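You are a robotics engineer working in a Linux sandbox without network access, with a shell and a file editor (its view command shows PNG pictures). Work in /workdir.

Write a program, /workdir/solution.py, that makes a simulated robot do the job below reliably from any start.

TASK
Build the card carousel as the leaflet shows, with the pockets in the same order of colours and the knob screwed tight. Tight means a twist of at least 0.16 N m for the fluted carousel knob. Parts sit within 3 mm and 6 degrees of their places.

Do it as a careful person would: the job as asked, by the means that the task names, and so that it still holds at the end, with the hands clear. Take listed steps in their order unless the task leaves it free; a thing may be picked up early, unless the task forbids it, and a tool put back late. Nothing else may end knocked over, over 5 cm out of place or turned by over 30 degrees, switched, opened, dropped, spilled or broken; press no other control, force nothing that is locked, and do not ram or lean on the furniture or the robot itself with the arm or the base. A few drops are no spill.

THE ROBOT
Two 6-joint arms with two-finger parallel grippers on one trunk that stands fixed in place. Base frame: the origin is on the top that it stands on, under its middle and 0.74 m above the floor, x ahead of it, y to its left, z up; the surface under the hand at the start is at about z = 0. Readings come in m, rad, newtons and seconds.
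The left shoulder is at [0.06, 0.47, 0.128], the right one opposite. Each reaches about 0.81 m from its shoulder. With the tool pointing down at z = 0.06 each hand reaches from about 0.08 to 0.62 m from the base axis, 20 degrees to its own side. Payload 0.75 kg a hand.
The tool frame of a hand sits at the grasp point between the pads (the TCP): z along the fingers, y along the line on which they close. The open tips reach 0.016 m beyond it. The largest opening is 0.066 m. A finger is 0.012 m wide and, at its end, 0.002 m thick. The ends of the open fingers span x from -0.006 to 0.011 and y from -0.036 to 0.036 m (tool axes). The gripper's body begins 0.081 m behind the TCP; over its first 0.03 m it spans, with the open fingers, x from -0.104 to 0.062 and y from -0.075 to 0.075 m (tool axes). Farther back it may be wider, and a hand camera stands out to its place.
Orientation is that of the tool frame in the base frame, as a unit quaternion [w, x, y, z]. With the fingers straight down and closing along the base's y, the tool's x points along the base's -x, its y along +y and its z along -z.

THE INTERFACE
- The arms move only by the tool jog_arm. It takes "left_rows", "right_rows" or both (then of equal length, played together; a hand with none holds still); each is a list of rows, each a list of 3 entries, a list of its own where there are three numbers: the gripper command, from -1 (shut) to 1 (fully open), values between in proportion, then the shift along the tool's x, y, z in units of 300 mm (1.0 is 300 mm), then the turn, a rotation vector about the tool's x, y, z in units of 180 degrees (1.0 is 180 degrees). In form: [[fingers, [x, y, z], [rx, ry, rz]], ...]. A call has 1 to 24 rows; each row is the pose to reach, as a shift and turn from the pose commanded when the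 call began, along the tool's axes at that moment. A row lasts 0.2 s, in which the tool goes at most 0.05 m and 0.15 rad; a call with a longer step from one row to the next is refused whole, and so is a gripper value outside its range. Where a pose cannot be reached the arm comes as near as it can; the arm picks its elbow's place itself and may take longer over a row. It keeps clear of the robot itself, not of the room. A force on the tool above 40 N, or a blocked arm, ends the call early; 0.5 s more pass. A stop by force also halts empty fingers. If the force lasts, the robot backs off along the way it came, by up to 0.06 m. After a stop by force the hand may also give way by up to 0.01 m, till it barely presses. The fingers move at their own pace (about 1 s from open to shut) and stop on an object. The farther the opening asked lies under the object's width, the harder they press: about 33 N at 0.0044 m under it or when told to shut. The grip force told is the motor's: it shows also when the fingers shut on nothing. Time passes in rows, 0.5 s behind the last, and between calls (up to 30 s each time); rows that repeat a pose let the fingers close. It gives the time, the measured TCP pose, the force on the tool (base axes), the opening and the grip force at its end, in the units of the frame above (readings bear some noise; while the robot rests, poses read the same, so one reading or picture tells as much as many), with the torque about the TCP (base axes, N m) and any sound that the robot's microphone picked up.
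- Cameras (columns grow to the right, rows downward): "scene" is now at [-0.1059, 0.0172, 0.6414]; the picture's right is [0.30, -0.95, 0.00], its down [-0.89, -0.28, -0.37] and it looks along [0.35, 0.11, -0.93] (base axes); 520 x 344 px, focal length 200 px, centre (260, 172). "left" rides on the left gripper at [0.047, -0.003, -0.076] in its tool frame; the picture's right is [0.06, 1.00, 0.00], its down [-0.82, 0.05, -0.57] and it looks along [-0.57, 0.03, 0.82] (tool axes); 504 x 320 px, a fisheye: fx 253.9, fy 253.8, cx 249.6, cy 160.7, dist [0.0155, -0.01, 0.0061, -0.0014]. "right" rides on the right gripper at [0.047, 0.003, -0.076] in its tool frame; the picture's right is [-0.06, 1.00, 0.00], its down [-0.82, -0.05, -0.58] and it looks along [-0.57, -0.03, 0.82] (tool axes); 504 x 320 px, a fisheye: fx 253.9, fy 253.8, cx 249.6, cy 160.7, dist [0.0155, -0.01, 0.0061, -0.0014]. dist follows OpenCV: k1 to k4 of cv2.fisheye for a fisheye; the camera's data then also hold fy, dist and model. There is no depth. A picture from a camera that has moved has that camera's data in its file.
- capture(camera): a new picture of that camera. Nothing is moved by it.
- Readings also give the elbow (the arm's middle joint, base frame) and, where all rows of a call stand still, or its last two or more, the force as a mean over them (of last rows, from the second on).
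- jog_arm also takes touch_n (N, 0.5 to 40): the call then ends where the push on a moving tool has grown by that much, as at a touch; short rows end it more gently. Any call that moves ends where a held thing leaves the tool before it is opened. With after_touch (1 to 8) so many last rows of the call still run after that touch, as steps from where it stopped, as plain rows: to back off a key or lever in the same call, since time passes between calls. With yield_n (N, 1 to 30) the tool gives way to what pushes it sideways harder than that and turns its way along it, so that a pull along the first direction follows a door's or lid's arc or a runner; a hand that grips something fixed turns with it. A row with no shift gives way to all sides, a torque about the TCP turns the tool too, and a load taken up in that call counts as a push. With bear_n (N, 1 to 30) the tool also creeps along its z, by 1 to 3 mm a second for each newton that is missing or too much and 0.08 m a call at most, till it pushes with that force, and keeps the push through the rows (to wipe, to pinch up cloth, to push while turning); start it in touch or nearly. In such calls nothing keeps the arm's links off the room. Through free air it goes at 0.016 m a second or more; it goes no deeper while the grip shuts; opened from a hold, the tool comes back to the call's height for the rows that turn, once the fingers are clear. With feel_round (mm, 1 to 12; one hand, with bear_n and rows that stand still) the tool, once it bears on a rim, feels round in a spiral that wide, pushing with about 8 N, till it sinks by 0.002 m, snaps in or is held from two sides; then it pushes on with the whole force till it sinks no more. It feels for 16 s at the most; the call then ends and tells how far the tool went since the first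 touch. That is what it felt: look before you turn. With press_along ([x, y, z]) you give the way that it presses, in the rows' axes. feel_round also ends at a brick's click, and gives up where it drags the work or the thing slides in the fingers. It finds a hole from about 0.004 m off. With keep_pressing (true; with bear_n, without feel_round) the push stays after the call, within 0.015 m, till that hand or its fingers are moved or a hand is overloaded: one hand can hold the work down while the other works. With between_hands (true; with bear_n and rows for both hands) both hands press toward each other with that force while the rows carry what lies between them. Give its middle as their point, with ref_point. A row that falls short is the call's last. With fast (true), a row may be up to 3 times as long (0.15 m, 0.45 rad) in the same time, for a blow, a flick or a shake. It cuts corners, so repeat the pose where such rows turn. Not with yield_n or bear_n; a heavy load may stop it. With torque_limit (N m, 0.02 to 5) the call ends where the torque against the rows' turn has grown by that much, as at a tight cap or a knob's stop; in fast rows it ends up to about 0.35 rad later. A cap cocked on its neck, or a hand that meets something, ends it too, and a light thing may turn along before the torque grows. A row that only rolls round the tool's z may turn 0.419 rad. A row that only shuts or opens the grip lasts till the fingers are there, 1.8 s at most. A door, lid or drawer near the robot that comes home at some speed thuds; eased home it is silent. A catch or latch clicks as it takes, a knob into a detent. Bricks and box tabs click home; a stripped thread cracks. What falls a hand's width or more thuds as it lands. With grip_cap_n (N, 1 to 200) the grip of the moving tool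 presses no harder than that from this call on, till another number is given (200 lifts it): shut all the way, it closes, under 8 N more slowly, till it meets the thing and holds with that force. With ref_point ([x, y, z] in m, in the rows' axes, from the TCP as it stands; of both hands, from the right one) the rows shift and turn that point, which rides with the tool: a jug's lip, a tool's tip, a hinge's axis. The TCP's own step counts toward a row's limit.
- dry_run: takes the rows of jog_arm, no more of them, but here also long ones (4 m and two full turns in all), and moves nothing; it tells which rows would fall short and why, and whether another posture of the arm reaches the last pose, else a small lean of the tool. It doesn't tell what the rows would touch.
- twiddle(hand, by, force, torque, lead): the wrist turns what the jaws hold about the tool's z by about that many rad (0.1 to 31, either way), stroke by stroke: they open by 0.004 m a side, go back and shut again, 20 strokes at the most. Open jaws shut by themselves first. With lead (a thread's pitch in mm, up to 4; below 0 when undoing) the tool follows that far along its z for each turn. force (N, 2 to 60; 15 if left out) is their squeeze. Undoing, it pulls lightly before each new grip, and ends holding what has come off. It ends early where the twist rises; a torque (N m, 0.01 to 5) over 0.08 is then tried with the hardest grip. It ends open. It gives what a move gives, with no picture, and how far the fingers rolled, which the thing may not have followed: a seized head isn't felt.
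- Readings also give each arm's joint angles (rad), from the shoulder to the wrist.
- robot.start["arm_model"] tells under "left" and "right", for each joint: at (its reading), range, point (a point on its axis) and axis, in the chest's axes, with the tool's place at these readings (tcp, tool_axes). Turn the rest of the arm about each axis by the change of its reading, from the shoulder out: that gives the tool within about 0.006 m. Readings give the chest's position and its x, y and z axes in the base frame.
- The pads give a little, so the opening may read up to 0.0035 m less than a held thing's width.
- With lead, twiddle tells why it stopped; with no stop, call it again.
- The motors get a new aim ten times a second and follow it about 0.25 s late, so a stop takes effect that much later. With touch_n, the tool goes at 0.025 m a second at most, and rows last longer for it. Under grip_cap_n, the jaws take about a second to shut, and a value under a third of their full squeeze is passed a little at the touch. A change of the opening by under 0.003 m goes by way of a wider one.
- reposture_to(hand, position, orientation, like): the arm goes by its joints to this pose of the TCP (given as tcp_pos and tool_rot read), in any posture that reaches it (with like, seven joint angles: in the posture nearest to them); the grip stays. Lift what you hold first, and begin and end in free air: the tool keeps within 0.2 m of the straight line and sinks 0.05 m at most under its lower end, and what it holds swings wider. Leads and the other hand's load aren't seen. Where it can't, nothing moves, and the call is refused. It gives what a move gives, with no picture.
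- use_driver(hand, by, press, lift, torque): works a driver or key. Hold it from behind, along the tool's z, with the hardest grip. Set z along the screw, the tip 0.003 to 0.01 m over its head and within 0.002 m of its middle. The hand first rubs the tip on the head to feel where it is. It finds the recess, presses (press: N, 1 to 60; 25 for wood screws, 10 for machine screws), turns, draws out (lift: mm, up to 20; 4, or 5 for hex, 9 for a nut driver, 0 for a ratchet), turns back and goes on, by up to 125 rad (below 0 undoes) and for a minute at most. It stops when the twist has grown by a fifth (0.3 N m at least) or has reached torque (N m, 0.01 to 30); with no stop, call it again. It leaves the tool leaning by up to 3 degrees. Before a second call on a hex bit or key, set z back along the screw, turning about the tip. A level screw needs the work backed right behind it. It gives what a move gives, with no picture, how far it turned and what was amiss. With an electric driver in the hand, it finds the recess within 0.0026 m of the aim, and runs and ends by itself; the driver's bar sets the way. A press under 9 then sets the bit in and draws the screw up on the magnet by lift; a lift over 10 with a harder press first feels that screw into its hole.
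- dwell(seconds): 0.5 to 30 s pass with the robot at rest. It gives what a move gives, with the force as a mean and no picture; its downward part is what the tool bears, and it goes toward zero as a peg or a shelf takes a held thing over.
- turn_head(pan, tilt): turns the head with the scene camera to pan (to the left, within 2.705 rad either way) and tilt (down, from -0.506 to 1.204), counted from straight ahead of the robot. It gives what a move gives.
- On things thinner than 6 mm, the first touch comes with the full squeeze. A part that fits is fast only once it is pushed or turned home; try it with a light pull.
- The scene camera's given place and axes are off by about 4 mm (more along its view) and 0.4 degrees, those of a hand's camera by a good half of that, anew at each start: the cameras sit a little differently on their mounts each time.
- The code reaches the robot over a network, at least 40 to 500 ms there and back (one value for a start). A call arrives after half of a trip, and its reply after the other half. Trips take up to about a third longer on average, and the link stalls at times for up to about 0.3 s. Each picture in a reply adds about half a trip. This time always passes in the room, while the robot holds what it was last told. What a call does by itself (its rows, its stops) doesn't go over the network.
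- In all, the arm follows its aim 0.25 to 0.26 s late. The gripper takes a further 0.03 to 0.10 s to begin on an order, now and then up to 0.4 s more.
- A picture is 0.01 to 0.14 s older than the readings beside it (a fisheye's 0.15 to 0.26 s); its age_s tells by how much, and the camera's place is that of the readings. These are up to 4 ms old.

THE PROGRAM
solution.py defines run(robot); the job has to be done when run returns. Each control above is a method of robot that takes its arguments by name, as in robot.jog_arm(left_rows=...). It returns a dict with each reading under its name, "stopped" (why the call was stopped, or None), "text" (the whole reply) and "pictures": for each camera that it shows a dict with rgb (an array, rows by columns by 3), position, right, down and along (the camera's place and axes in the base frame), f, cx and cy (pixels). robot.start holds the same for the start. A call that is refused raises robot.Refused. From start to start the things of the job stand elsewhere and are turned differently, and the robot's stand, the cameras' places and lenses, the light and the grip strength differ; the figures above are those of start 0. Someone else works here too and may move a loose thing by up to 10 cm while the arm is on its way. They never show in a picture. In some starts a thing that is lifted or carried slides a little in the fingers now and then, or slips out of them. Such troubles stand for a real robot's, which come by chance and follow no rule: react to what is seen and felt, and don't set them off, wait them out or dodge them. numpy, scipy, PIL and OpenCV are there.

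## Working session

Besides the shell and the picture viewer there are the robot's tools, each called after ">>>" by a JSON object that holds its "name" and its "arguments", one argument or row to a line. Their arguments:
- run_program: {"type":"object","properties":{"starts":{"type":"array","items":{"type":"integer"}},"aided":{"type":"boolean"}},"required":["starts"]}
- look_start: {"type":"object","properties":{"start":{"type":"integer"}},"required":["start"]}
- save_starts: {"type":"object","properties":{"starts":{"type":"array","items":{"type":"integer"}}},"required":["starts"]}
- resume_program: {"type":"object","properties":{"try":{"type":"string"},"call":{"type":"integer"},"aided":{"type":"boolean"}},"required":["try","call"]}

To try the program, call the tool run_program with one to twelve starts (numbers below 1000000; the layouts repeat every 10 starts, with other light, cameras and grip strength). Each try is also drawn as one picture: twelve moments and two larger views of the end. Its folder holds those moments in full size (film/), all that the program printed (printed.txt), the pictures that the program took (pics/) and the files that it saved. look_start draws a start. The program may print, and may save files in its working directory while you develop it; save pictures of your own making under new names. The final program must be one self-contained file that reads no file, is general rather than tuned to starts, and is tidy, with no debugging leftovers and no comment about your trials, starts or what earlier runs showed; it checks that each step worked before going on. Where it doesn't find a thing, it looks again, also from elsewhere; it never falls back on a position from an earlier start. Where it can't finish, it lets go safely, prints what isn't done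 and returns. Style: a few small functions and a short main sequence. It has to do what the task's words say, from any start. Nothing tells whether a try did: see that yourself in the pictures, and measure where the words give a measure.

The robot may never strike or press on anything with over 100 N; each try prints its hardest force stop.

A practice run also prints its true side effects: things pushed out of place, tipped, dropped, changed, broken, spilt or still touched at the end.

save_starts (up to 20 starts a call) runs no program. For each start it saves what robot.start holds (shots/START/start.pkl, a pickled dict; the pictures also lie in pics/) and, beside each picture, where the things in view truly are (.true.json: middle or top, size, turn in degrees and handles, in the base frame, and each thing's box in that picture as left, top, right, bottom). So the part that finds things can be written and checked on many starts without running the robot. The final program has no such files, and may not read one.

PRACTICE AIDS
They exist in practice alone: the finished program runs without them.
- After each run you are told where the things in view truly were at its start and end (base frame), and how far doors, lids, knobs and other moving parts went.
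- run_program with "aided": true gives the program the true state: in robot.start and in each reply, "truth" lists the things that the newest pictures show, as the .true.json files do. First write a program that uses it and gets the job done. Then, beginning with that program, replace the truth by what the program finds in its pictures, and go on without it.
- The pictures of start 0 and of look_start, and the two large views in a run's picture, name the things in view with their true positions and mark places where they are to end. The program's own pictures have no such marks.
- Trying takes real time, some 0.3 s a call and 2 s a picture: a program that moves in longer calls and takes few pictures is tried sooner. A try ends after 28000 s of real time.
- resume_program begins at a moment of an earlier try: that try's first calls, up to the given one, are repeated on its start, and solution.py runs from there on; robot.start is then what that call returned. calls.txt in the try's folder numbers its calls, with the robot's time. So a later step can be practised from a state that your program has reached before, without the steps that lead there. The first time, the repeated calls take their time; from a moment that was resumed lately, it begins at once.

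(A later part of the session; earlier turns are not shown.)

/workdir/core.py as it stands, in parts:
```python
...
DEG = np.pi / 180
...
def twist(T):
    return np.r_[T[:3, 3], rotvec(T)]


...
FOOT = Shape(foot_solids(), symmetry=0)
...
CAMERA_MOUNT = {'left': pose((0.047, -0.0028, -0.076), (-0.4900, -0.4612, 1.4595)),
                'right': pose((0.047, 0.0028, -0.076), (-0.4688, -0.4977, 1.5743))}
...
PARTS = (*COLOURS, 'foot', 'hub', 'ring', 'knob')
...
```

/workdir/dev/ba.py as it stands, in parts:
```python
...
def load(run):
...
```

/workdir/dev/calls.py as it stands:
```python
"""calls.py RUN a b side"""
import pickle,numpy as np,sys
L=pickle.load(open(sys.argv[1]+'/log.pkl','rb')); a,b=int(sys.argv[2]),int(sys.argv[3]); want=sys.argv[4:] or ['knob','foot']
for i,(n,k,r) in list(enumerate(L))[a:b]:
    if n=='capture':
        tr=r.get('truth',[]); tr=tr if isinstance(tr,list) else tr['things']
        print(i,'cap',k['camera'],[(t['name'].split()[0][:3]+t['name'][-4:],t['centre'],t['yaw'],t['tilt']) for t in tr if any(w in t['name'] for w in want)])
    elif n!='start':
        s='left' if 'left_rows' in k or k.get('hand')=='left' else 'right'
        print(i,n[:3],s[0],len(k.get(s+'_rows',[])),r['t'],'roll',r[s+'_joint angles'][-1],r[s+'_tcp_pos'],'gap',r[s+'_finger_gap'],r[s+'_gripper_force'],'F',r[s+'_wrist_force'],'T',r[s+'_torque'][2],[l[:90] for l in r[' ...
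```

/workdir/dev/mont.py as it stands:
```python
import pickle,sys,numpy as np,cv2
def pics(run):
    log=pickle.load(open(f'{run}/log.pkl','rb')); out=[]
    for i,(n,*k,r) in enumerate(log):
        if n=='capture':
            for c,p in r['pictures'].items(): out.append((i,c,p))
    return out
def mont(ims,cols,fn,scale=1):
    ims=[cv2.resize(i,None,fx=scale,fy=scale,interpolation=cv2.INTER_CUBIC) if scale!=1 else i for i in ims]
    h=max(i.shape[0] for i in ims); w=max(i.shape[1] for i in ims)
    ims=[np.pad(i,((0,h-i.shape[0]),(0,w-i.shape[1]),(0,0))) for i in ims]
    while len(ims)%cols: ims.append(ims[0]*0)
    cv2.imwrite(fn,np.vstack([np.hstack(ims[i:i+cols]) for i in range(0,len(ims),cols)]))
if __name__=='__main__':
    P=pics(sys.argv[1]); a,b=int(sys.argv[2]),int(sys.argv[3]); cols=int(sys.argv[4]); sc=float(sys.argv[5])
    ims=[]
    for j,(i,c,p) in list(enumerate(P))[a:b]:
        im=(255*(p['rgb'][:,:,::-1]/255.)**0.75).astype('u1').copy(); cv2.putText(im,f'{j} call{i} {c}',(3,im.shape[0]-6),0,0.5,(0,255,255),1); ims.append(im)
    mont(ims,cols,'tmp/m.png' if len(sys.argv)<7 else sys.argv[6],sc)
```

>>> {"name": "run_program", "arguments": {
  "starts": [13,15,11,19],
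  "aided": true
}}

```text
start 13: the program ran to its end; ended at 131 s after 68 calls; force stops 0; side effects: none; picture: runs/020_start13/film.png
truly, at the start (base frame, m): carousel foot middle [0.186, 0.058, 0.057], turned -10.0 degrees; white thrust ring middle [0.204, -0.337, 0.004], turned -40.0 degrees; grey carousel hub middle [0.064, 0.304, 0.035], turned -61.0 degrees; red card pocket middle [0.202, -0.136, 0.025], turned 105.0 degrees; yellow card pocket middle [0.191, 0.298, 0.025], turned -92.0 degrees; blue card pocket middle [0.348, 0.278, 0.025], turned -90.0 degrees; green card pocket middle [0.057, -0.328, 0.025], turned -167.0 degrees; fluted carousel knob middle [0.05, -0.117, 0.014], turned -1.0 degrees
truly, at the end (base frame, m): carousel foot middle [0.188, 0.026, 0.057], turned -9.0 degrees; white thrust ring middle [0.15, 0.062, 0.017], turned 87.0 degrees; grey carousel hub middle [0.064, 0.304, 0.035], turned -61.0 degrees; red card pocket middle [0.202, -0.136, 0.025], turned 105.0 degrees; yellow card pocket middle [0.191, 0.298, 0.025], turned -92.0 degrees; blue card pocket middle [0.348, 0.278, 0.025], turned -90.0 degrees; green card pocket middle [0.057, -0.328, 0.025], turned -167.0 degrees; fluted carousel knob middle [0.05, -0.117, 0.014], turned -1.0 degrees
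gap 0.0095 [ 0.6  0.6 -2.6 -0.2 -4.3 -0.7]
== ring 27
gap 0.0314 [ 0.1 -0.5  0.3 -0.2 -2.   2.8]
lined up [-0.1  0.5  8.5] [ 0.5 -0.8  0. ] [ 4.7 -0.  18.8]
TROUBLE 63 the ring is stuck
TROUBLE 68 the ring is not to be seen
TROUBLE 69 the ring is not to be seen

start 15: the program ran to its end; ended at 876 s after 446 calls; force stops 0; side effects: none; picture: runs/020_start15/film.png
truly, at the start (base frame, m): carousel foot middle [0.21, 0.004, 0.057], turned -179.0 degrees; white thrust ring middle [0.242, -0.209, 0.004], turned 31.0 degrees; grey carousel hub middle [0.006, 0.154, 0.035], turned 143.0 degrees; red card pocket middle [0.098, -0.263, 0.025], turned -155.0 degrees; yellow card pocket middle [0.232, 0.374, 0.025], turned -24.0 degrees; blue card pocket middle [0.176, 0.174, 0.025], turned -107.0 degrees; green card pocket middle [0.155, -0.139, 0.025], turned 146.0 degrees; fluted carousel knob middle [0.036, -0.096, 0.014], turned -9.0 degrees
truly, at the end (base frame, m): carousel foot middle [0.207, 0.007, 0.057], turned 138.0 degrees; white thrust ring middle [0.207, 0.008, 0.026], turned -34.0 degrees; grey carousel hub middle [0.207, 0.008, 0.066], turned 90.0 degrees; red card pocket middle [0.207, -0.052, 0.064], turned -1.0 degrees; yellow card pocket middle [0.267, 0.008, 0.064], turned 91.0 degrees; blue card pocket middle [0.207, 0.067, 0.064], turned 180.0 degrees; green card pocket middle [0.147, 0.007, 0.064], turned -89.0 degrees; fluted carousel knob middle [0.207, 0.007, 0.115], turned 44.0 degrees; leaflet middle [0.429, -0.102, 0.133], turned -89.0 degrees
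== ring 6
gap 0.0303 [-0.3 -0.4 -1.2  1.   2.5  0.4]
lined up [0.1 0.1 5.2] [-0.1 -0.2 -0.2] [ 3.6 -0.  20. ]
lags [-1.  -1.7 -2.1 -1.3 -3.2 -1.9  2.2]
seated [ 0.2 -0.6  2.3 19.1 -7.6  0.7]
left 0.95 [ 0.2 -1.3  2.2  1.4 -1.6  0.3]
carousel 6 0.94
== hub 47
TROUBLE 53 the hub is not where it was
carousel 6 0.94
== hub 56
gap 0.0236 [-0.3 -0.2  0.3 -0.8 -1.3  2.4]
lined up [-0.4  0.1  5.1] [-0.2 -0.1 -0.4] [ 3.3  0.1 66.2]
lags [ 2.7  1.5 -2.1  1.   2.   0.9  3.3]
seated [-0.4 -0.1  2.5 -3.7  1.  11.1]
left 0.75 [ 0.5  0.2  1.8 -7.9  4.5 -2.6]
carousel 6 0.9
== green 98
gap 0.0334 [ 0.4 -0.3  0.2  3.6 -2.9 -2. ]
lined up [ 0.4 -0.3  5.7] [-0.4 -0.3 -0.2] [ 4.5 -0.1 30. ]
lags [-1.6 -0.6  0.8]
seated [ 0.1  1.1  1.5 -5.2 -5.8 10.6]
left 0.39 [ -0.7   0.8  -0.7  13.5  11.4 -11.4]
carousel 6 0.88
== blue 134
gap 0.0334 [-0.3  0.5 -0.4 -1.4 -0.2 -2.3]
lined up [-0.1  0.4  4.4] [ 0.1 -0.2 -0.2] [ 2.1 -0.  31.5]
lags [ 0.2 -0.4  0.1]
seated [ 0.3  0.2  0.1 -2.5  1.3 -6. ]
left 0.77 [  0.7  -0.    0.4   2.2 -32.3  -4.2]
carousel 6 0.87
== yellow 168
gap 0.0334 [ 0.3 -0.4 -0.6  1.7  0.2 -0.7]
lined up [ 0.8 -0.   3.4] [-0.   0.6  0. ] [ 3.7  0.1 30.7]
lined up [-0.9  0.1  4. ] [ 0.1  0.3 -0. ] [ 2.8  0.1 30.9]
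lined up [-0.   0.3  5.1] [-0.   0.1 -0. ] [ 2.8  0.1 30.9]
lags [-2.3 -0.5 -0.1]
seated [-0.6  0.1  0.  -2.9  1.3 19.9]
left 0.94 [ -0.3   0.1  -0.3  -4.6 -12.9  19.8]
carousel 6 0.88
== red 216
gap 0.0334 [-0.3 -0.5 -0.4  2.7  0.7  1.9]
lined up [-0.3  0.4  3.8] [ 0.2  0.2 -0.2] [ 3.8 -0.  30.5]
lags [ 0.5 -0.4  0.7]
seated [  0.    0.5   1.2  -4.8   6.3 -22.7]
left 0.79 [ -0.    0.6   1.6  -0.7   9.  -20.3]
carousel 6 0.89
== knob 256
gap 0.0304 [-0.8  0.3 -1.5  5.7  3.5 -0.7]
lined up [-0.1 -0.8  3.3] [0.4 0.7 0.2] [ 1.  -0.4 27.5]
lined up [-0.3 -0.6  5. ] [0.5 1.5 0.2] [ 1.1 -0.4 27.5]
lined up [-0.7 -0.1  3.6] [-0.2  1.3  0.3] [ 1.  -0.7 27.4]
lags [4.2 1.8]
seated [-0.7  0.6  8.  -1.  -0.4 -1.7]
left 0.57 [ 0.4  0.1  7.5 -4.4  3.6  0.3]
== tight 313
stroke 6.4 [0, 0.1, 0.09, 0.07, 0.04] 0.0306
stroke 5.4 [0, 0.08, 0.09, 0.05, 0.07] 0.0304
stroke 4.3 [0, 0.03, 0.05, 0.06, 0.0] 0.0304
TROUBLE 353 the foot is not where it was
carousel 6 0.45
== tight 357
TROUBLE 362 the foot is not where it was
carousel 6 0.68
== tight 366
stroke 3.2 [0, 0.09, 0.08, 0.09, 0.05] 0.0304
stroke 2.2 [0, 0.06, 0.04, 0.11, 0.09] 0.0304
stroke 1.1 [0, 0.08, 0.07, 0.08, 0.07] 0.0304
stroke 0.2 [0.06, 0.06, 0.06, 0.17, 0.18, 0.18, 0.23, 0.29, 0.32, 0.32, 0.34, 0.37] 0.0304

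start 11: the program ran to its end; ended at 714 s after 445 calls; force stops 0; side effects: none; picture: runs/020_start11/film.png
truly, at the start (base frame, m): carousel foot middle [0.122, 0.093, 0.057], turned 92.0 degrees; white thrust ring middle [0.157, 0.222, 0.004], turned -164.0 degrees; grey carousel hub middle [0.214, -0.126, 0.035], turned 9.0 degrees; red card pocket middle [0.247, 0.214, 0.025], turned -101.0 degrees; yellow card pocket middle [0.242, -0.281, 0.025], turned 43.0 degrees; blue card pocket middle [0.06, -0.167, 0.025], turned 40.0 degrees; green card pocket middle [0.196, 0.341, 0.025], turned 168.0 degrees; fluted carousel knob middle [0.095, 0.223, 0.014], turned 138.0 degrees
truly, at the end (base frame, m): carousel foot middle [0.178, 0.031, 0.057], turned 60.0 degrees; white thrust ring middle [0.179, 0.032, 0.026], turned 143.0 degrees; grey carousel hub middle [0.179, 0.031, 0.066], turned 14.0 degrees; red card pocket middle [0.164, 0.089, 0.064], turned -167.0 degrees; yellow card pocket middle [0.121, 0.016, 0.064], turned -76.0 degrees; blue card pocket middle [0.194, -0.026, 0.064], turned 15.0 degrees; green card pocket middle [0.237, 0.045, 0.064], turned 104.0 degrees; fluted carousel knob middle [0.178, 0.031, 0.115], turned 84.0 degrees
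gap 0.0096 [ 0.   0.1  0.7 -1.2  4.6  2.1]
== ring 28
gap 0.0303 [-0.2  0.3 -1.2  1.2 -0.7  4.8]
lined up [-0.3  0.6  3.9] [ 0.1 -0.1 -0.2] [ 4.5  0.1 20.2]
lined up [0.8 0.4 4.7] [-0.  -0.4 -0.2] [ 4.5  0.1 20.2]
lined up [ 0.2 -0.3  5.1] [-0.1 -0.  -0.2] [ 4.5  0.1 20.1]
lags [-1.  -0.6 -0.7  0.1  0.5  0.2  1.9]
seated [-0.9  0.7  3.  35.8 49.8  0.9]
left 0.9 [-1.   0.9  2.4  0.9  4.  -0. ]
carousel 6 0.98
== hub 73
gap 0.0234 [ 0.3  0.1 -0.1  1.9  0.3  0.7]
lined up [-2.  -0.9  6.5] [-0.1  0.1  0.3] [ 3.8 -0.2 66.7]
lined up [0.  0.5 6.6] [ 0.1 -0.2  0.3] [ 3.8 -0.2 66.8]
lags [ 1.  -3.3 -3.1  4.7  2.6 -0.1  2.9]
seated [-0.  -0.4  1.9  0.9 -0.3  4.7]
left 0.81 [-0.5 -0.4  2.1  3.9 -3.4 -0.4]
carousel 6 0.89
== green 118
gap 0.0333 [-0.  -0.6 -0.3 -0.1 -0.7  1.3]
lined up [-0.1  0.   3.5] [ 0.1  0.2 -0. ] [ 3.8  0.  30.9]
lags [0.9 0.1 0.5]
seated [-0.  -0.2  0.2 -0.8 -1.2  6.3]
left 0.73 [ -1.2   0.1   0.3 -12.8   6.4   8.5]
carousel 6 0.91
== blue 156
gap 0.0333 [-0.2 -0.3 -0.8  1.9 -0.  -0.6]
lined up [ 0.1 -0.9  6.6] [ 0.1 -0.  -0.1] [ 3.5 -0.  31.3]
lined up [-1.4  0.5  5.8] [0.4 0.2 0. ] [ 3.4 -0.  31.3]
lined up [0.1 0.3 5.7] [ 0.3  0.  -0.1] [ 3.4 -0.  31.3]
lags [-1.5 -1.2 -0. ]
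seated [ -0.1  -0.4  -0.6   1.2  -1.1 -28.4]
left 0.84 [ -0.1  -0.6  -0.4  -4.9   7.4 -23. ]
carousel 6 0.92
== yellow 204
gap 0.0336 [ 0.1  0.2  0.1  0.1 -0.3  0.3]
lined up [ 0.6 -0.   4.4] [-0.3 -0.3 -0.3] [ 3.5 -0.  29.8]
lags [-1.1 -2.  -0.2]
seated [-0.3 -0.  -0.1 -5.2 -7.2 13.3]
left 0.94 [-0.3 -0.  -1.  -4.4 -5.5  8.5]
carousel 6 0.91
== red 243
gap 0.0333 [-0.7 -0.3  0.  -0.3  2.9  3.1]
lined up [0.1 0.5 5.1] [-0.   0.1  0.2] [ 3.1  0.3 30.8]
lags [0.  0.6 0. ]
seated [-0.3  0.7  1.2 -4.1  7.  10.6]
left 0.9 [  0.2  -0.    0.5  -2.1 -14.3  12.1]
carousel 6 0.92
== knob 275
gap 0.0306 [-0.3  0.2 -0.4  2.   1.8  2. ]
lined up [-0.5 -0.6  2.6] [ 0.7  0.2 -0. ] [ 0.7 -0.3 26.2]
lined up [-1.2  0.5  3.5] [0.6 0.1 0.2] [ 0.4 -0.3 26.2]
lined up [-0.2  0.4  3.7] [ 0.8 -0.  -0. ] [ 0.6 -0.3 26.3]
lags [-1.7 -0. ]
seated [-0.7 -0.7  6.3  2.4  1.1 -1.6]
left 0.69 [-0.8 -0.   4.3 11.5 -8.5 -1.2]
== tight 322
stroke 6.4 [0, 0.09, 0.09, 0.08, 0.04] 0.0306
stroke 5.4 [0, 0.05, 0.08, 0.07, 0.04] 0.0306
stroke 4.3 [0, 0.03, 0.06, 0.09, 0.07] 0.0306
stroke 3.3 [0, 0.05, 0.01, 0.05, 0.04] 0.0306
stroke 2.2 [0, 0.05, 0.09, 0.02, 0.07] 0.0306
stroke 1.1 [0, 0.07, 0.06, 0.1, 0.04] 0.0306
stroke 0.2 [0.05, 0.04, 0.08, 0.04, 0.02, 0.09, 0.19, 0.26, 0.27, 0.34, 0.33, 0.39] 0.0306

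start 19: the program ran to its end; ended at 926 s after 404 calls; force stops 0; side effects: carousel yellow is still touched; picture: runs/020_start19/film.png
truly, at the start (base frame, m): carousel foot middle [0.106, -0.137, 0.057], turned 173.0 degrees; white thrust ring middle [0.178, -0.342, 0.004], turned -123.0 degrees; grey carousel hub middle [0.203, 0.11, 0.035], turned 54.0 degrees; red card pocket middle [0.25, -0.256, 0.025], turned -18.0 degrees; yellow card pocket middle [0.284, 0.291, 0.025], turned -6.0 degrees; blue card pocket middle [0.252, -0.112, 0.025], turned 168.0 degrees; green card pocket middle [0.056, -0.291, 0.025], turned 90.0 degrees; fluted carousel knob middle [-0.016, -0.178, 0.014], turned -38.0 degrees; leaflet middle [0.454, -0.096, 0.133], turned -94.0 degrees
truly, at the end (base frame, m): carousel foot middle [0.135, -0.029, 0.057], turned 175.0 degrees; white thrust ring middle [0.135, -0.029, 0.026], turned -83.0 degrees; grey carousel hub middle [0.135, -0.029, 0.066], turned 39.0 degrees; red card pocket middle [0.181, 0.009, 0.064], turned 132.0 degrees; yellow card pocket middle [0.098, 0.017, 0.068], turned -141.0 degrees; blue card pocket middle [0.089, -0.067, 0.064], turned -50.0 degrees; green card pocket middle [0.172, -0.075, 0.064], turned 36.0 degrees; fluted carousel knob middle [0.182, -0.032, 0.027], turned 104.0 degrees; leaflet middle [0.454, -0.096, 0.133], turned -94.0 degrees
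gap 0.0095 [ 0.1  0.   0.6  1.5 -2.4 -0.4]
TROUBLE 23 the right arm fell short: stopped in row 9 (right hand): the held thing left the tool; the commanded pose is now the measured one
gap 0.0095 [ 0.5 -0.2 -0.3 -2.9 -0.4 -2.3]
TROUBLE 41 the foot has slid in the fingers
gap 0.0095 [ 0.2 -0.3  0.  -1.6  0.1 -0.3]
== ring 67
gap 0.0304 [ 0.4 -0.1 -0.1  1.4 -1.4 -0.5]
lined up [0.2 0.  3.8] [0.1 0.2 0.1] [ 4.6 -0.2 19.2]
lags [-1.8 -1.6 -1.6 -1.4 -1.9 -1.2  1.8]
seated [-0.1 -0.8  2.3  4.3  5.   3.8]
left 0.95 [-0.4 -1.3  2.8 -5.3 -2.3 -0.1]
carousel 6 0.98
== hub 106
gap 0.0235 [-0.5 -0.1  0.5  0.9  1.7  1.1]
lined up [-0.5 -1.4  2.3] [ 0.  -0.  -0.2] [ 2.7 -0.1 65.5]
lined up [0.2 0.1 2.7] [-0.  -0.1 -0.1] [ 2.7 -0.1 65.5]
lags [ 0.1 -1.3 -1.4 -1.2 -0.9  1.4  2.3]
seated [ 0.3  0.2  2.3 -5.3  1.1  4.3]
left 0.64 [ 0.2  0.2  2.5 -7.1  2.9 -3.5]
carousel 6 0.92
== green 156
gap 0.0334 [ 0.4  0.1 -0.6 -2.3 -2.4  1.6]
lined up [0.2 0.4 2.9] [-0.  -0.5 -0.2] [ 4.6 -0.3 31.2]
lags [-0.4 -0.   7.9]
seated? the green has slid in the fingers
left 0.77 [  0.3  -0.6  -0.6  -6.9 -18.9  -8.9]
carousel 6 0.9
== blue 185
gap 0.0334 [-0.1 -0.1 -1.2  3.4 -0.2  2.3]
lined up [-1.6  0.4  5. ] [0.1 0.4 2.6] [ 7.4  0.1 33.4]
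lined up [-2.5 -0.4  5.5] [ 0.1 -0.1  3. ] [ 8.8  0.1 33.5]
lined up [ 0.6 -0.2  5.6] [-0.  -0.6  2.8] [ 8.1  0.1 33.3]
lags [4.3 5.7 4.4]
seated? the blue has slid in the fingers
left 0.78 [-1.8 -0.1  0.6 -9.  18.1 18.3]
carousel 6 0.88
== yellow 237
gap 0.0334 [-0.3 -0.3  0.9 -0.4  2.1 -3.2]
lined up [-0.4 -0.6  3.7] [ 0.1  0.  -0.1] [ 3.   0.1 29.6]
lined up [-0.1  0.1  3.8] [-0.  -0.1 -0.2] [ 2.9  0.1 29.6]
lags [0.2 0.4 4.9]
seated [-0.  -0.1  4.3 -0.3 36.  -4.6]
left 0.77 [ 1.2  1.   4.4 21.3  9.1 -4.4]
carousel 6 0.85
== red 274
TROUBLE 280 the red is not where it was
carousel 6 0.88
== red 283
gap 0.0334 [ 0.  -0.6 -1.  -3.9  0.4  0.7]
lined up [ 0.  -0.4  5.2] [-0.2 -0.2  0.3] [ 3.9  0.1 30.7]
lags [-0.5 -0.5 -0.2]
seated [-1.1 -0.2  0.3 -3.7  1.8 15.8]
left 0.77 [ 0.   0.2  0.1  5.4 -3.5  1.9]
carousel 6 0.89
== knob 324
gap 0.0307 [ 0.  -0.3 -0.2 -0.7 -1.6  1.7]
lined up [-0.5  0.1  3.6] [0.4 0.1 0.1] [ 1.8  0.1 28.9]
lags [5.3 6.7]
seated [ 0.5  0.4 12.5 -3.3 31.1 -1.6]
left 0.24 [ 0.1 -0.3  7.7  0.9  0.7 -0. ]
== tight 354
TROUBLE 363 the grip on the knob failed
carousel 6 0.86
== tight 369
TROUBLE 384 the grip on the knob failed
carousel 6 0.86
== tight 390
TROUBLE 403 the grip on the knob failed
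```

```bash
cd /workdir && python dev/calls.py runs/020_start13 46 69 ring foot | cut -c1-220; python dev/show.py runs/020_start13 10:16 3 1
```

```text
46 jog r 5 92.1 roll 0.016 [0.19, 0.0214, 0.1514] gap 0.0314 11.8 F [0.9, 5.5, 0.0] T 0.03 
47 cap right [('carfoot', [0.188, 0.026, 0.057], -9.0, 0), ('whiring', [0.183, 0.027, 0.133], -11.0, 2)]
48 jog r 4 93.9 roll 0.019 [0.1904, 0.0209, 0.1396] gap 0.0314 11.5 F [1.6, 7.9, 2.6] T 0.02 
49 jog r 2 95.0 roll 0.021 [0.1915, 0.0215, 0.1408] gap 0.0314 11.6 F [-1.9, -9.3, -3.6] T 0.04 
50 jog r 2 96.0 roll 0.021 [0.1915, 0.0217, 0.141] gap 0.0314 11.3 F [-0.5, -1.8, -0.1] T 0.01 
51 jog r 2 97.1 roll 0.021 [0.1913, 0.0225, 0.1411] gap 0.0314 11.4 F [0.2, -1.7, 0.1] T 0.0 
52 jog r 2 98.1 roll 0.021 [0.1913, 0.0228, 0.1411] gap 0.0314 11.4 F [1.8, 6.0, 2.9] T -0.02 
53 jog r 2 99.2 roll 0.021 [0.1903, 0.0229, 0.1411] gap 0.0314 11.1 F [-0.7, -0.9, -1.0] T -0.02 
54 jog r 2 100.2 roll 0.021 [0.1904, 0.022, 0.1412] gap 0.0314 11.7 F [-2.4, -7.7, -3.8] T 0.0 
55 jog r 2 101.2 roll 0.021 [0.1921, 0.021, 0.1416] gap 0.0314 10.8 F [-3.8, -14.3, -5.2] T 0.0 
56 jog r 2 102.2 roll 0.021 [0.1915, 0.0223, 0.1432] gap 0.0314 11.3 F [-3.5, -12.2, -3.9] T 0.0 
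57 cap right [('carfoot', [0.188, 0.026, 0.057], -9.0, 0), ('whiring', [0.184, 0.028, 0.125], -11.0, 2)]
58 jog r 5 104.3 roll 0.019 [0.1914, 0.0226, 0.1364] gap 0.0314 11.0 F [-0.6, -4.4, -1.1] T 0.02 
59 jog r 6 106.6 roll 0.021 [0.1918, 0.0232, 0.1236] gap 0.0306 11.8 F [2.8, 6.9, 6.4] T 0.0 
60 jog r 6 108.5 roll 0.021 [0.1928, 0.0227, 0.1023] gap 0.0165 10.4 F [1.1, 1.5, -4.1] T -0.03 
61 jog r 5 110.2 roll 0.021 [0.1935, 0.0231, 0.093] gap 0.0154 9.9 F [-0.2, -3.4, -1.1] T 0.02 
62 jog r 6 112.0 roll 0.024 [0.1944, 0.0245, 0.084] gap 0.0141 8.9 F [1.6, 2.8, 7.1] T 0.02 
63 jog r 3 113.4 roll 0.026 [0.1926, 0.0247, 0.0824] gap 0.0258 0.1 F [2.6, 5.8, 4.2] T 0.04 
64 jog r 5 115.0 roll 0.03 [0.1913, 0.0266, 0.1117] gap 0.0258 0.1 F [4.3, 9.2, 2.7] T 0.0 
65 jog r 24 120.5 roll 0.019 [0.1921, -0.2549, 0.224] gap 0.0258 0.2 F [0.2, 2.3, -6.6] T -0.02 
66 jog r 18 124.7 roll -0.005 [0.3111, -0.4698, 0.2632] gap 0.0258 0.1 F [-3.1, -0.1, -7.0] T 0.02 
67 cap scene [('carfoot', [0.188, 0.026, 0.057], -9.0, 0), ('whiring', [0.15, 0.062, 0.017], 87.0, 171)]
68 cap scene [('carfoot', [0.188, 0.026, 0.057], -9.0, 0), ('whiring', [0.15, 0.062, 0.017], 87.0, 171)]
14 pictures
```

View /workdir/tmp/m.png

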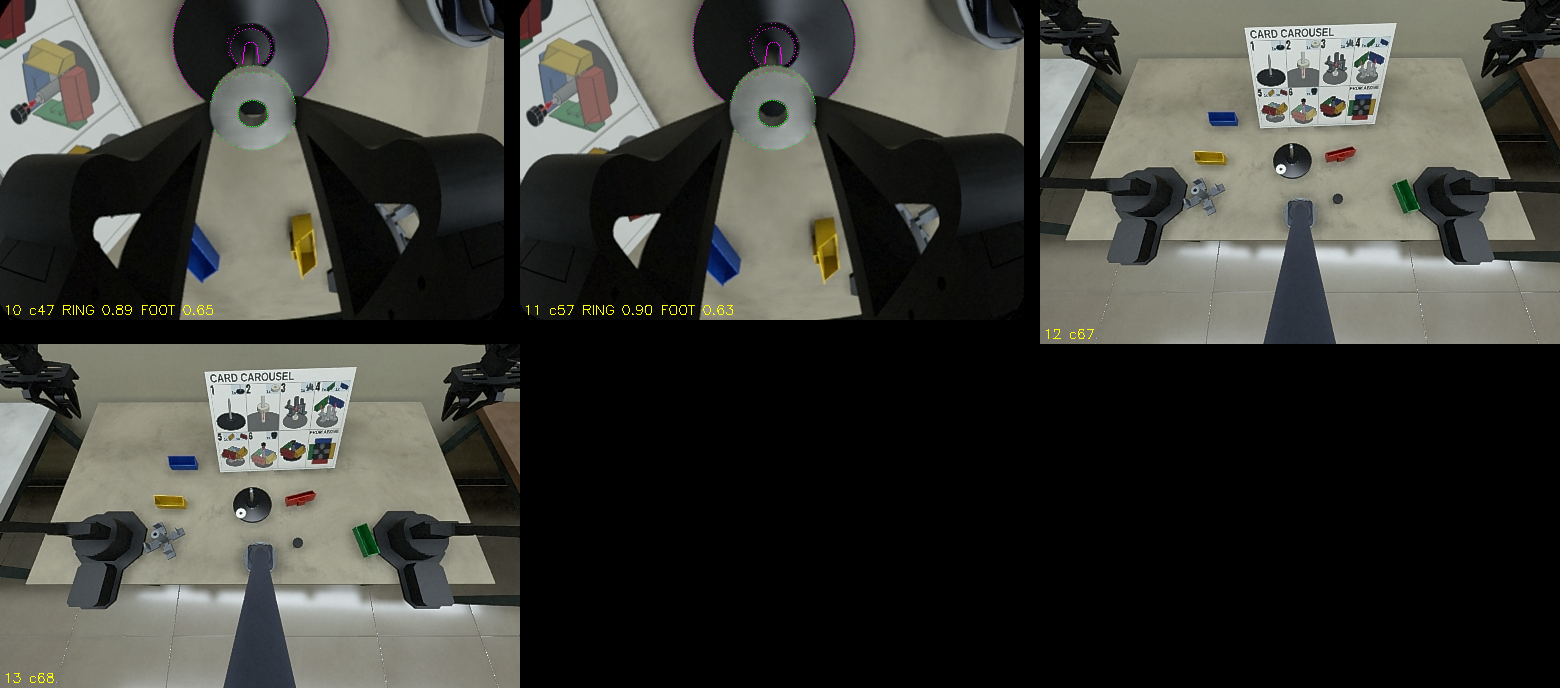

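```bash
cd /workdir && python dev/show.py runs/020_start13 9:12 3 2.4 140,0,360,200; python - <<'E'
import sys; sys.path[:0]=['dev']
from core import *
import pickle
np.set_printoptions(precision=1,suppress=True,linewidth=200)
run='runs/020_start13'
S=pickle.load(open(run+'/states.pkl','rb')); F=pickle.load(open(run+'/fits.pkl','rb'))
for f in F:
    if f['call']>27:
        a=S[f['call']+1]['arms'][1]
        print(f['call'],f['shape'],round(f['share'],2),'moved',twist(inv(f['prior'])@f['T'])*1000,'sd',np.sqrt(np.diag(f['doubt']))*1000,'err',a['error']/DEG,'sd',np.sqrt(np.diag(a['error_doubt']))/DEG)
print([twist(inv(CAMERA_MOUNT[s])@a['mount'])*1000 for s,a in zip(('left','right'),S[5]['arms'])])
E
```

```text
14 pictures
32 RING 0.93 moved [-5.1 -6.2 -1.5 -5.1 16.5 -4.1] sd [19.2 18.9  9.4 36.8 38.8 66.7] err [ 0.1 -0.1 -0.2 -0.5 -0.6  0. ] sd [1.5 1.2 0.9 1.3 1.2 1.6]
34 RING 0.96 moved [ 1.7  0.2  0.8 -1.3 10.8 -8.3] sd [ 7.3  7.3  1.6 18.4 19.2 67. ] err [ 0.5 -0.4  0.2 -1.  -1.2  0.1] sd [1.1 0.8 0.7 1.  0.8 1.6]
36 RING 0.97 moved [ 0.3  0.3  0.6 -0.5  5.5 -6. ] sd [ 5.2  5.2  0.8 13.3 14.  65.5] err [ 0.7 -0.5  0.4 -1.2 -1.6  0.1] sd [0.9 0.6 0.6 0.9 0.6 1.6]
42 RING 0.96 moved [-0.8 -0.1  0.  -0.7 20.6 -1.5] sd [ 2.   2.   2.  52.4 52.4 69.8] err [ 0.7 -0.5  0.4 -1.2 -1.6  0.1] sd [1.  0.6 0.6 0.9 0.7 1.6]
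45 RING 0.76 moved [ -0.2  -0.2   0.5 -27.5  17.2  -0.4] sd [ 2.   2.   2.  52.4 52.4 69.8] err [ 0.6 -0.2  0.4 -0.6 -2.9  0.3] sd [0.9 0.5 0.8 0.3 0.5 1.7]
45 FOOT 0.68 moved [  9.1  -2.    2.7 -18.7  -6.5   5.7] sd [17.7 16.6  6.9 21.7 19.  63. ] err [ 0.6 -0.2  0.4 -0.6 -2.9  0.3] sd [0.9 0.5 0.8 0.3 0.5 1.7]
47 RING 0.89 moved [ 0.   0.  -0.2 14.2  1.1 -2.1] sd [ 2.   2.   2.  52.4 52.4 69.8] err [ 0.9 -0.1  0.5 -0.8 -3.1  0.2] sd [0.5 0.5 0.8 0.3 0.5 1.6]
47 FOOT 0.65 moved [ 1.2  0.3  1.1 -0.7  3.6 -3.5] sd [ 8.8  5.5  1.9  7.5  6.8 61.6] err [ 0.9 -0.1  0.5 -0.8 -3.1  0.2] sd [0.5 0.5 0.8 0.3 0.5 1.6]
57 RING 0.9 moved [ 0.   0.  -0.1  7.2 -2.5 -1.3] sd [ 2.   2.   2.  52.4 52.4 69.8] err [ 1.  -0.2  0.6 -1.  -3.3  0.3] sd [0.4 0.4 0.7 0.3 0.5 1.6]
57 FOOT 0.63 moved [ 0.2  0.   0.2 -1.1  2.9 -1.6] sd [ 5.4  4.8  1.   6.   6.2 59.8] err [ 1.  -0.2  0.6 -1.  -3.3  0.3] sd [0.4 0.4 0.7 0.3 0.5 1.6]
[array([ 1.5, -0.8,  1.9,  0.1,  0.3, -0.5]), array([-1.4,  2.4,  3.6, -0.5, -0.2, -0.5])]
```

View /workdir/tmp/m.png

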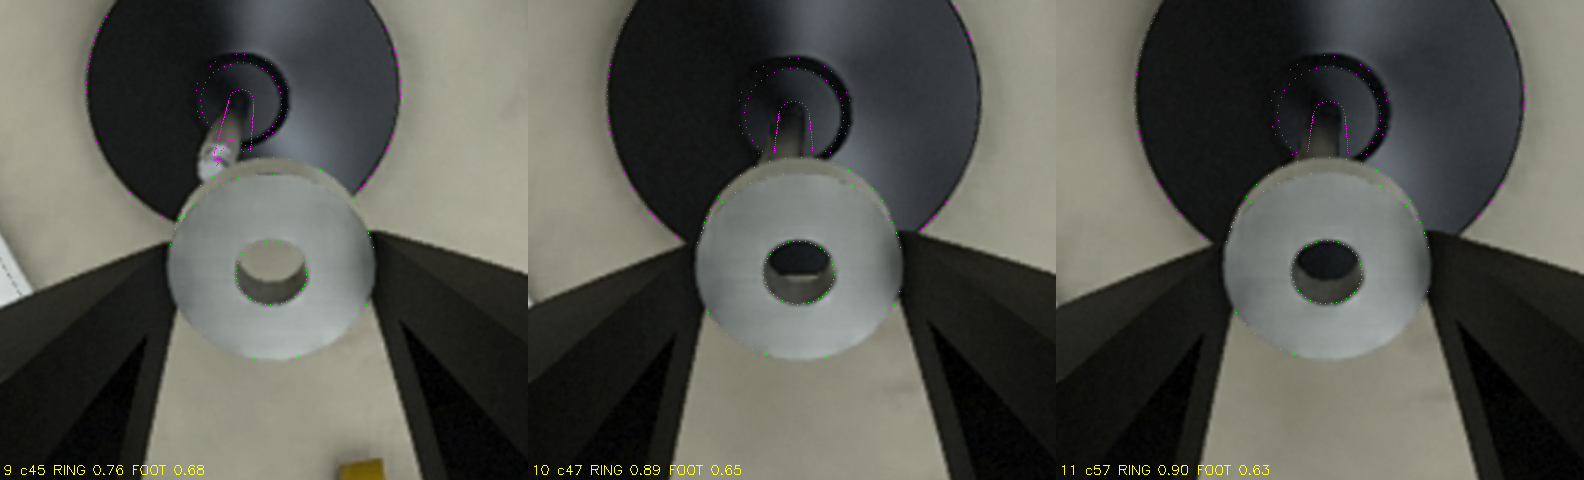

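```bash
cd /workdir
python dev/calls.py runs/020_start19 18 42 foot | cut -c1-200;  python dev/calls.py runs/020_start19 160 360 green blue yellow knob| grep -v "^[0-9]* jog . [23] " | awk '/cap/ || /stopped/ || NR%1==0' > tmp/o.txt; python - <<'E'
import sys; sys.path[:0]=['dev']
from core import *
import pickle
np.set_printoptions(precision=1,suppress=True,linewidth=200)
run='runs/020_start19'
L=pickle.load(open(run+'/log.pkl','rb')); S=pickle.load(open(run+'/states.pkl','rb')); F=pickle.load(open(run+'/fits.pkl','rb'))
pi=-1
for i,(n,k,r) in enumerate(L):
    if n=='capture':
        pi+=1
        if k['camera']=='scene': continue
        a=S[i]['arms'][k['camera']=='right']
        if a['holds']:
            t={w:t for t in r['truth'] for w in PARTS if w in t['name']}
            h=a['holds']; b=S[i+1]['arms'][k['camera']=='right']
            print(pi,i,h,t.get(h,{}).get('centre'),t.get(h,{}).get('yaw'),t.get(h,{}).get('tilt'),'foot',t.get('foot',{}).get('centre'),'hold',b['hold'][:3,3]*1000,round(np.arcsin(b['hold'][0,2])/DEG,1),[round(f['share'],2) for f in F if f['call']==i])
E
```

```text
18 jog r 3 57.6 roll 0.103 [0.1062, -0.134, 0.0783] gap 0.0095 21.8 F [-1.4, -2.8, -0.3] T 0.0 
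19 jog r 4 59.4 roll 0.103 [0.1054, -0.1336, 0.0942] gap 0.0095 21.4 F [1.4, 5.3, -6.0] T 0.01 
20 cap right [('carfoot', [0.106, -0.137, 0.073], 174.0, 0)]
21 jog r 9 63.1 roll 0.077 [0.1346, -0.0241, 0.0993] gap 0.0 23.6 F [1.2, 8.3, 2.6] T 0.09 ['stopped in row 9 (right hand): the held thing left the tool; the commanded pose is now the']
22 rep r 0 64.2 roll 0.077 [0.1347, -0.0238, 0.0992] gap 0.0 23.6 F [2.0, 7.4, 0.9] T 0.01 
23 jog r 3 65.9 roll 0.077 [0.1349, -0.0234, 0.0989] gap 0.012 0.1 F [2.2, 9.6, 1.1] T 0.02 
24 jog r 5 67.8 roll 0.082 [0.135, -0.0228, 0.1323] gap 0.012 0.0 F [2.3, 9.3, 3.2] T 0.0 
25 jog r 24 73.5 roll 0.035 [0.2773, -0.3279, 0.242] gap 0.012 0.0 F [0.4, -0.1, -6.8] T -0.06 
26 jog r 12 76.9 roll 0.0 [0.3195, -0.4621, 0.2597] gap 0.012 0.0 F [-0.6, -0.9, -1.7] T 0.03 
27 cap scene [('carfoot', [0.125, -0.059, 0.057], 174.0, 0)]
28 jog r 3 89.8 roll 0.0 [0.3194, -0.4618, 0.2604] gap 0.034 0.0 F [4.3, -1.5, 3.1] T 0.05 
29 jog r 24 95.6 roll 0.106 [0.1005, -0.1553, 0.2103] gap 0.034 0.0 F [-1.3, -9.1, -4.7] T -0.05 
30 jog r 9 98.2 roll 0.106 [0.1134, -0.0752, 0.1811] gap 0.034 0.0 F [0.2, -0.6, -2.2] T 0.0 
31 cap right [('carfoot', [0.125, -0.059, 0.057], 174.0, 0)]
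32 jog r 5 101.3 roll 0.087 [0.1262, -0.0579, 0.1424] gap 0.034 0.2 F [0.0, -6.5, -3.3] T 0.0 
33 cap right [('carfoot', [0.125, -0.059, 0.057], 174.0, 0)]
34 jog r 5 104.0 roll 0.087 [0.1259, -0.0572, 0.1108] gap 0.034 0.0 F [-0.2, -2.9, -2.5] T -0.02 
35 cap right [('carfoot', [0.125, -0.059, 0.057], 174.0, 0)]
36 jog r 5 106.7 roll 0.084 [0.125, -0.0576, 0.079] gap 0.034 0.1 F [0.6, 6.1, 0.8] T 0.03 
37 jog r 4 108.4 roll 0.086 [0.1248, -0.0578, 0.0798] gap 0.034 0.1 F [0.7, 1.6, -1.3] T -0.06 
38 jog r 3 110.9 roll 0.089 [0.1249, -0.0579, 0.0799] gap 0.0095 21.5 F [-0.5, -4.2, 0.0] T -0.06 
39 jog r 4 113.2 roll 0.091 [0.1247, -0.0575, 0.1008] gap 0.0095 21.2 F [-0.7, -0.8, 0.2] T -0.05 
40 cap right [('carfoot', [0.124, -0.061, 0.057], 174.0, 0)]
41 jog r 4 116.1 roll 0.091 [0.1247, -0.0574, 0.1008] gap 0.0095 20.9 F [0.3, -0.5, 0.6] T 0.01 
4 20 foot [0.106, -0.137, 0.073] 174.0 0 foot [0.106, -0.137, 0.073] hold [ 4.3 -0.1 77.4] 0.3 [np.float64(0.58)]
9 40 foot [0.124, -0.061, 0.057] 174.0 0 foot [0.124, -0.061, 0.057] hold [ 3.7 -0.5 78.7] -0.2 [np.float64(0.22)]
14 61 foot [0.124, -0.062, 0.071] 175.0 1 foot [0.124, -0.062, 0.071] hold [ 4.1 -0.1 78.4] 0.2 [np.float64(0.55)]
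18 82 ring [0.177, -0.342, 0.025] -114.0 1 foot [0.134, -0.029, 0.057] hold [ 4.3 -0.1 19.8] -0.2 [np.float64(0.97)]
19 85 ring [0.134, -0.027, 0.179] -83.0 1 foot [0.134, -0.029, 0.057] hold [ 4.5 -0.2 19.4] -0.1 [np.float64(0.81), np.float64(0.83)]
20 87 ring [0.136, -0.028, 0.135] -83.0 1 foot [0.134, -0.029, 0.057] hold [ 4.6 -0.3 19.1] -1.0 [np.float64(0.88), np.float64(0.85)]
21 91 ring [0.135, -0.028, 0.12] -83.0 1 foot [0.134, -0.029, 0.057] hold [ 4.6 -0.2 19.2] -1.0 [np.float64(0.87), np.float64(0.86)]
22 99 ring [0.135, -0.029, 0.026] -83.0 0 foot [0.135, -0.029, 0.057] hold [ 5.  -0.3 17.8] -0.9 [np.float64(0.73), np.float64(0.83)]
28 118 hub [0.203, 0.11, 0.054] 54.0 0 foot [0.135, -0.029, 0.057] hold [ 2.9 -0.2 65.8] 0.1 [np.float64(0.61)]
29 120 hub [0.142, -0.028, 0.204] 43.0 2 foot [0.135, -0.029, 0.057] hold [ 2.7 -0.1 65.7] 0.3 [np.float64(0.67), np.float64(0.73)]
30 122 hub [0.134, -0.029, 0.165] 43.0 0 foot [0.135, -0.029, 0.057] hold [ 2.7 -0.1 65.6] 0.4 [np.float64(0.65), np.float64(0.83)]
31 132 hub [0.135, -0.031, 0.149] 43.0 0 foot [0.135, -0.029, 0.057] hold [ 2.7 -0.1 65.5] 0.4 [np.float64(0.64), np.float64(0.81)]
32 141 hub [0.135, -0.03, 0.15] 43.0 1 foot [0.135, -0.029, 0.057] hold [ 2.7 -0.1 65.5] 0.4 [np.float64(0.64), np.float64(0.82)]
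33 149 hub [0.135, -0.029, 0.066] 43.0 0 foot [0.134, -0.029, 0.057] hold [ 2.9  0.  64.9] 0.3 [np.float64(0.55), np.float64(0.69)]
39 168 green [0.055, -0.289, 0.045] 90.0 0 foot [0.134, -0.029, 0.057] hold [ 4.4 -0.1 31. ] -0.7 [np.float64(0.65)]
40 170 green [0.172, -0.071, 0.138] 43.0 2 foot [0.134, -0.029, 0.057] hold [ 5.1 -0.2 31.1] -0.0 [np.float64(0.44), np.float64(0.72)]
41 172 green [0.176, -0.073, 0.103] 43.0 2 foot [0.134, -0.029, 0.057] hold [ 4.7 -0.3 31.2] 0.4 [np.float64(0.37), np.float64(0.71)]
42 174 green [0.175, -0.073, 0.088] 43.0 2 foot [0.134, -0.029, 0.057] hold [ 4.6 -0.3 31.2] 0.1 [np.float64(0.36), np.float64(0.65)]
43 178 green [0.177, -0.071, 0.063] 44.0 2 foot [0.134, -0.029, 0.057] hold [ 4.6 -0.3 31.2] 0.1 [np.float64(0.28)]
49 199 blue [0.252, -0.113, 0.046] 168.0 0 foot [0.134, -0.029, 0.057] hold [ 3.9 -0.3 31.2] -0.4 [np.float64(0.68)]
50 203 blue [0.087, -0.068, 0.14] -45.0 2 foot [0.134, -0.029, 0.057] hold [ 6.6 -0.6 32.3] 0.8 [np.float64(0.43), np.float64(0.68)]
51 205 blue [0.091, -0.071, 0.108] -46.0 2 foot [0.134, -0.029, 0.057] hold [ 8.6  0.  33.3] 1.0 [np.float64(0.51), np.float64(0.65)]
52 215 blue [0.089, -0.069, 0.096] -46.0 3 foot [0.134, -0.029, 0.057] hold [ 7.4  0.1 33.4] 0.7 [np.float64(0.51), np.float64(0.63)]
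53 224 blue [0.089, -0.068, 0.097] -45.0 3 foot [0.134, -0.029, 0.057] hold [ 8.8  0.1 33.5] 1.1 [np.float64(0.49), np.float64(0.63)]
54 226 blue [0.087, -0.066, 0.097] -46.0 3 foot [0.134, -0.029, 0.057] hold [ 8.1  0.1 33.3] 0.9 [np.float64(0.49), np.float64(0.66)]
55 230 blue [0.087, -0.067, 0.076] -50.0 7 foot [0.134, -0.029, 0.057] hold [ 8.1  0.1 33.3] 0.9 [np.float64(0.27)]
61 249 yellow [0.285, 0.29, 0.046] -6.0 0 foot [0.134, -0.029, 0.057] hold [ 2.9  0.2 30.1] -0.2 [np.float64(0.8)]
62 253 yellow [0.1, 0.02, 0.147] -141.0 1 foot [0.134, -0.029, 0.057] hold [ 3.4  0.1 29.5] -0.2 [np.float64(0.76), np.float64(0.57)]
63 255 yellow [0.098, 0.016, 0.112] -140.0 1 foot [0.134, -0.029, 0.057] hold [ 3.2  0.1 29.6] -0.1 [np.float64(0.72), np.float64(0.56)]
64 257 yellow [0.098, 0.016, 0.099] -140.0 1 foot [0.134, -0.029, 0.057] hold [ 3.   0.1 29.6] -0.1 [np.float64(0.74), np.float64(0.56)]
65 262 yellow [0.097, 0.016, 0.099] -141.0 1 foot [0.134, -0.029, 0.057] hold [ 2.9  0.1 29.6] -0.2 [np.float64(0.72), np.float64(0.53)]
66 266 yellow [0.098, 0.017, 0.068] -141.0 4 foot [0.134, -0.029, 0.057] hold [ 2.5 -0.1 29.3] 1.8 [np.float64(0.68), np.float64(0.58)]
75 297 red [0.251, -0.158, 0.046] -18.0 0 foot [0.135, -0.029, 0.057] hold [ 4.3  0.  31. ] -0.6 [np.float64(0.67)]
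76 300 red [0.177, 0.012, 0.147] 130.0 2 foot [0.135, -0.029, 0.057] hold [ 4.9  0.1 30.7] -0.0 [np.float64(0.71), np.float64(0.65)]
77 302 red [0.181, 0.008, 0.115] 130.0 1 foot [0.135, -0.029, 0.057] hold [ 4.   0.1 30.8] 0.4 [np.float64(0.71), np.float64(0.74)]
78 312 red [0.182, 0.008, 0.101] 130.0 1 foot [0.135, -0.029, 0.057] hold [ 3.9  0.1 30.7] 0.3 [np.float64(0.69), np.float64(0.68)]
79 316 red [0.182, 0.009, 0.064] 129.0 1 foot [0.135, -0.029, 0.057] hold [ 4.   0.1 30.6] 0.5 [np.float64(0.71), np.float64(0.57)]
85 336 knob [-0.016, -0.177, 0.034] -38.0 0 foot [0.135, -0.029, 0.057] hold [ 1.  -0.4 26.7] -0.1 [np.float64(0.62)]
86 339 knob [0.131, -0.028, 0.186] 3.0 2 foot [0.135, -0.029, 0.057] hold [ 3.2 -0.4 27.5] -0.1 [np.float64(0.41), np.float64(0.63)]
87 341 knob [0.136, -0.027, 0.145] 2.0 2 foot [0.135, -0.029, 0.057] hold [ 2.  -0.4 28.8] -0.8 [np.float64(0.39), np.float64(0.59)]
88 346 knob [0.135, -0.029, 0.13] 3.0 2 foot [0.135, -0.029, 0.057] hold [ 1.8  0.1 28.9] -0.6 [np.float64(0.39), np.float64(0.58)]
89 349 knob [0.136, -0.028, 0.127] 2.0 2 foot [0.135, -0.029, 0.057] hold [ 2.2  0.4 29.4] -2.9 [np.float64(0.57), np.float64(0.61)]
```

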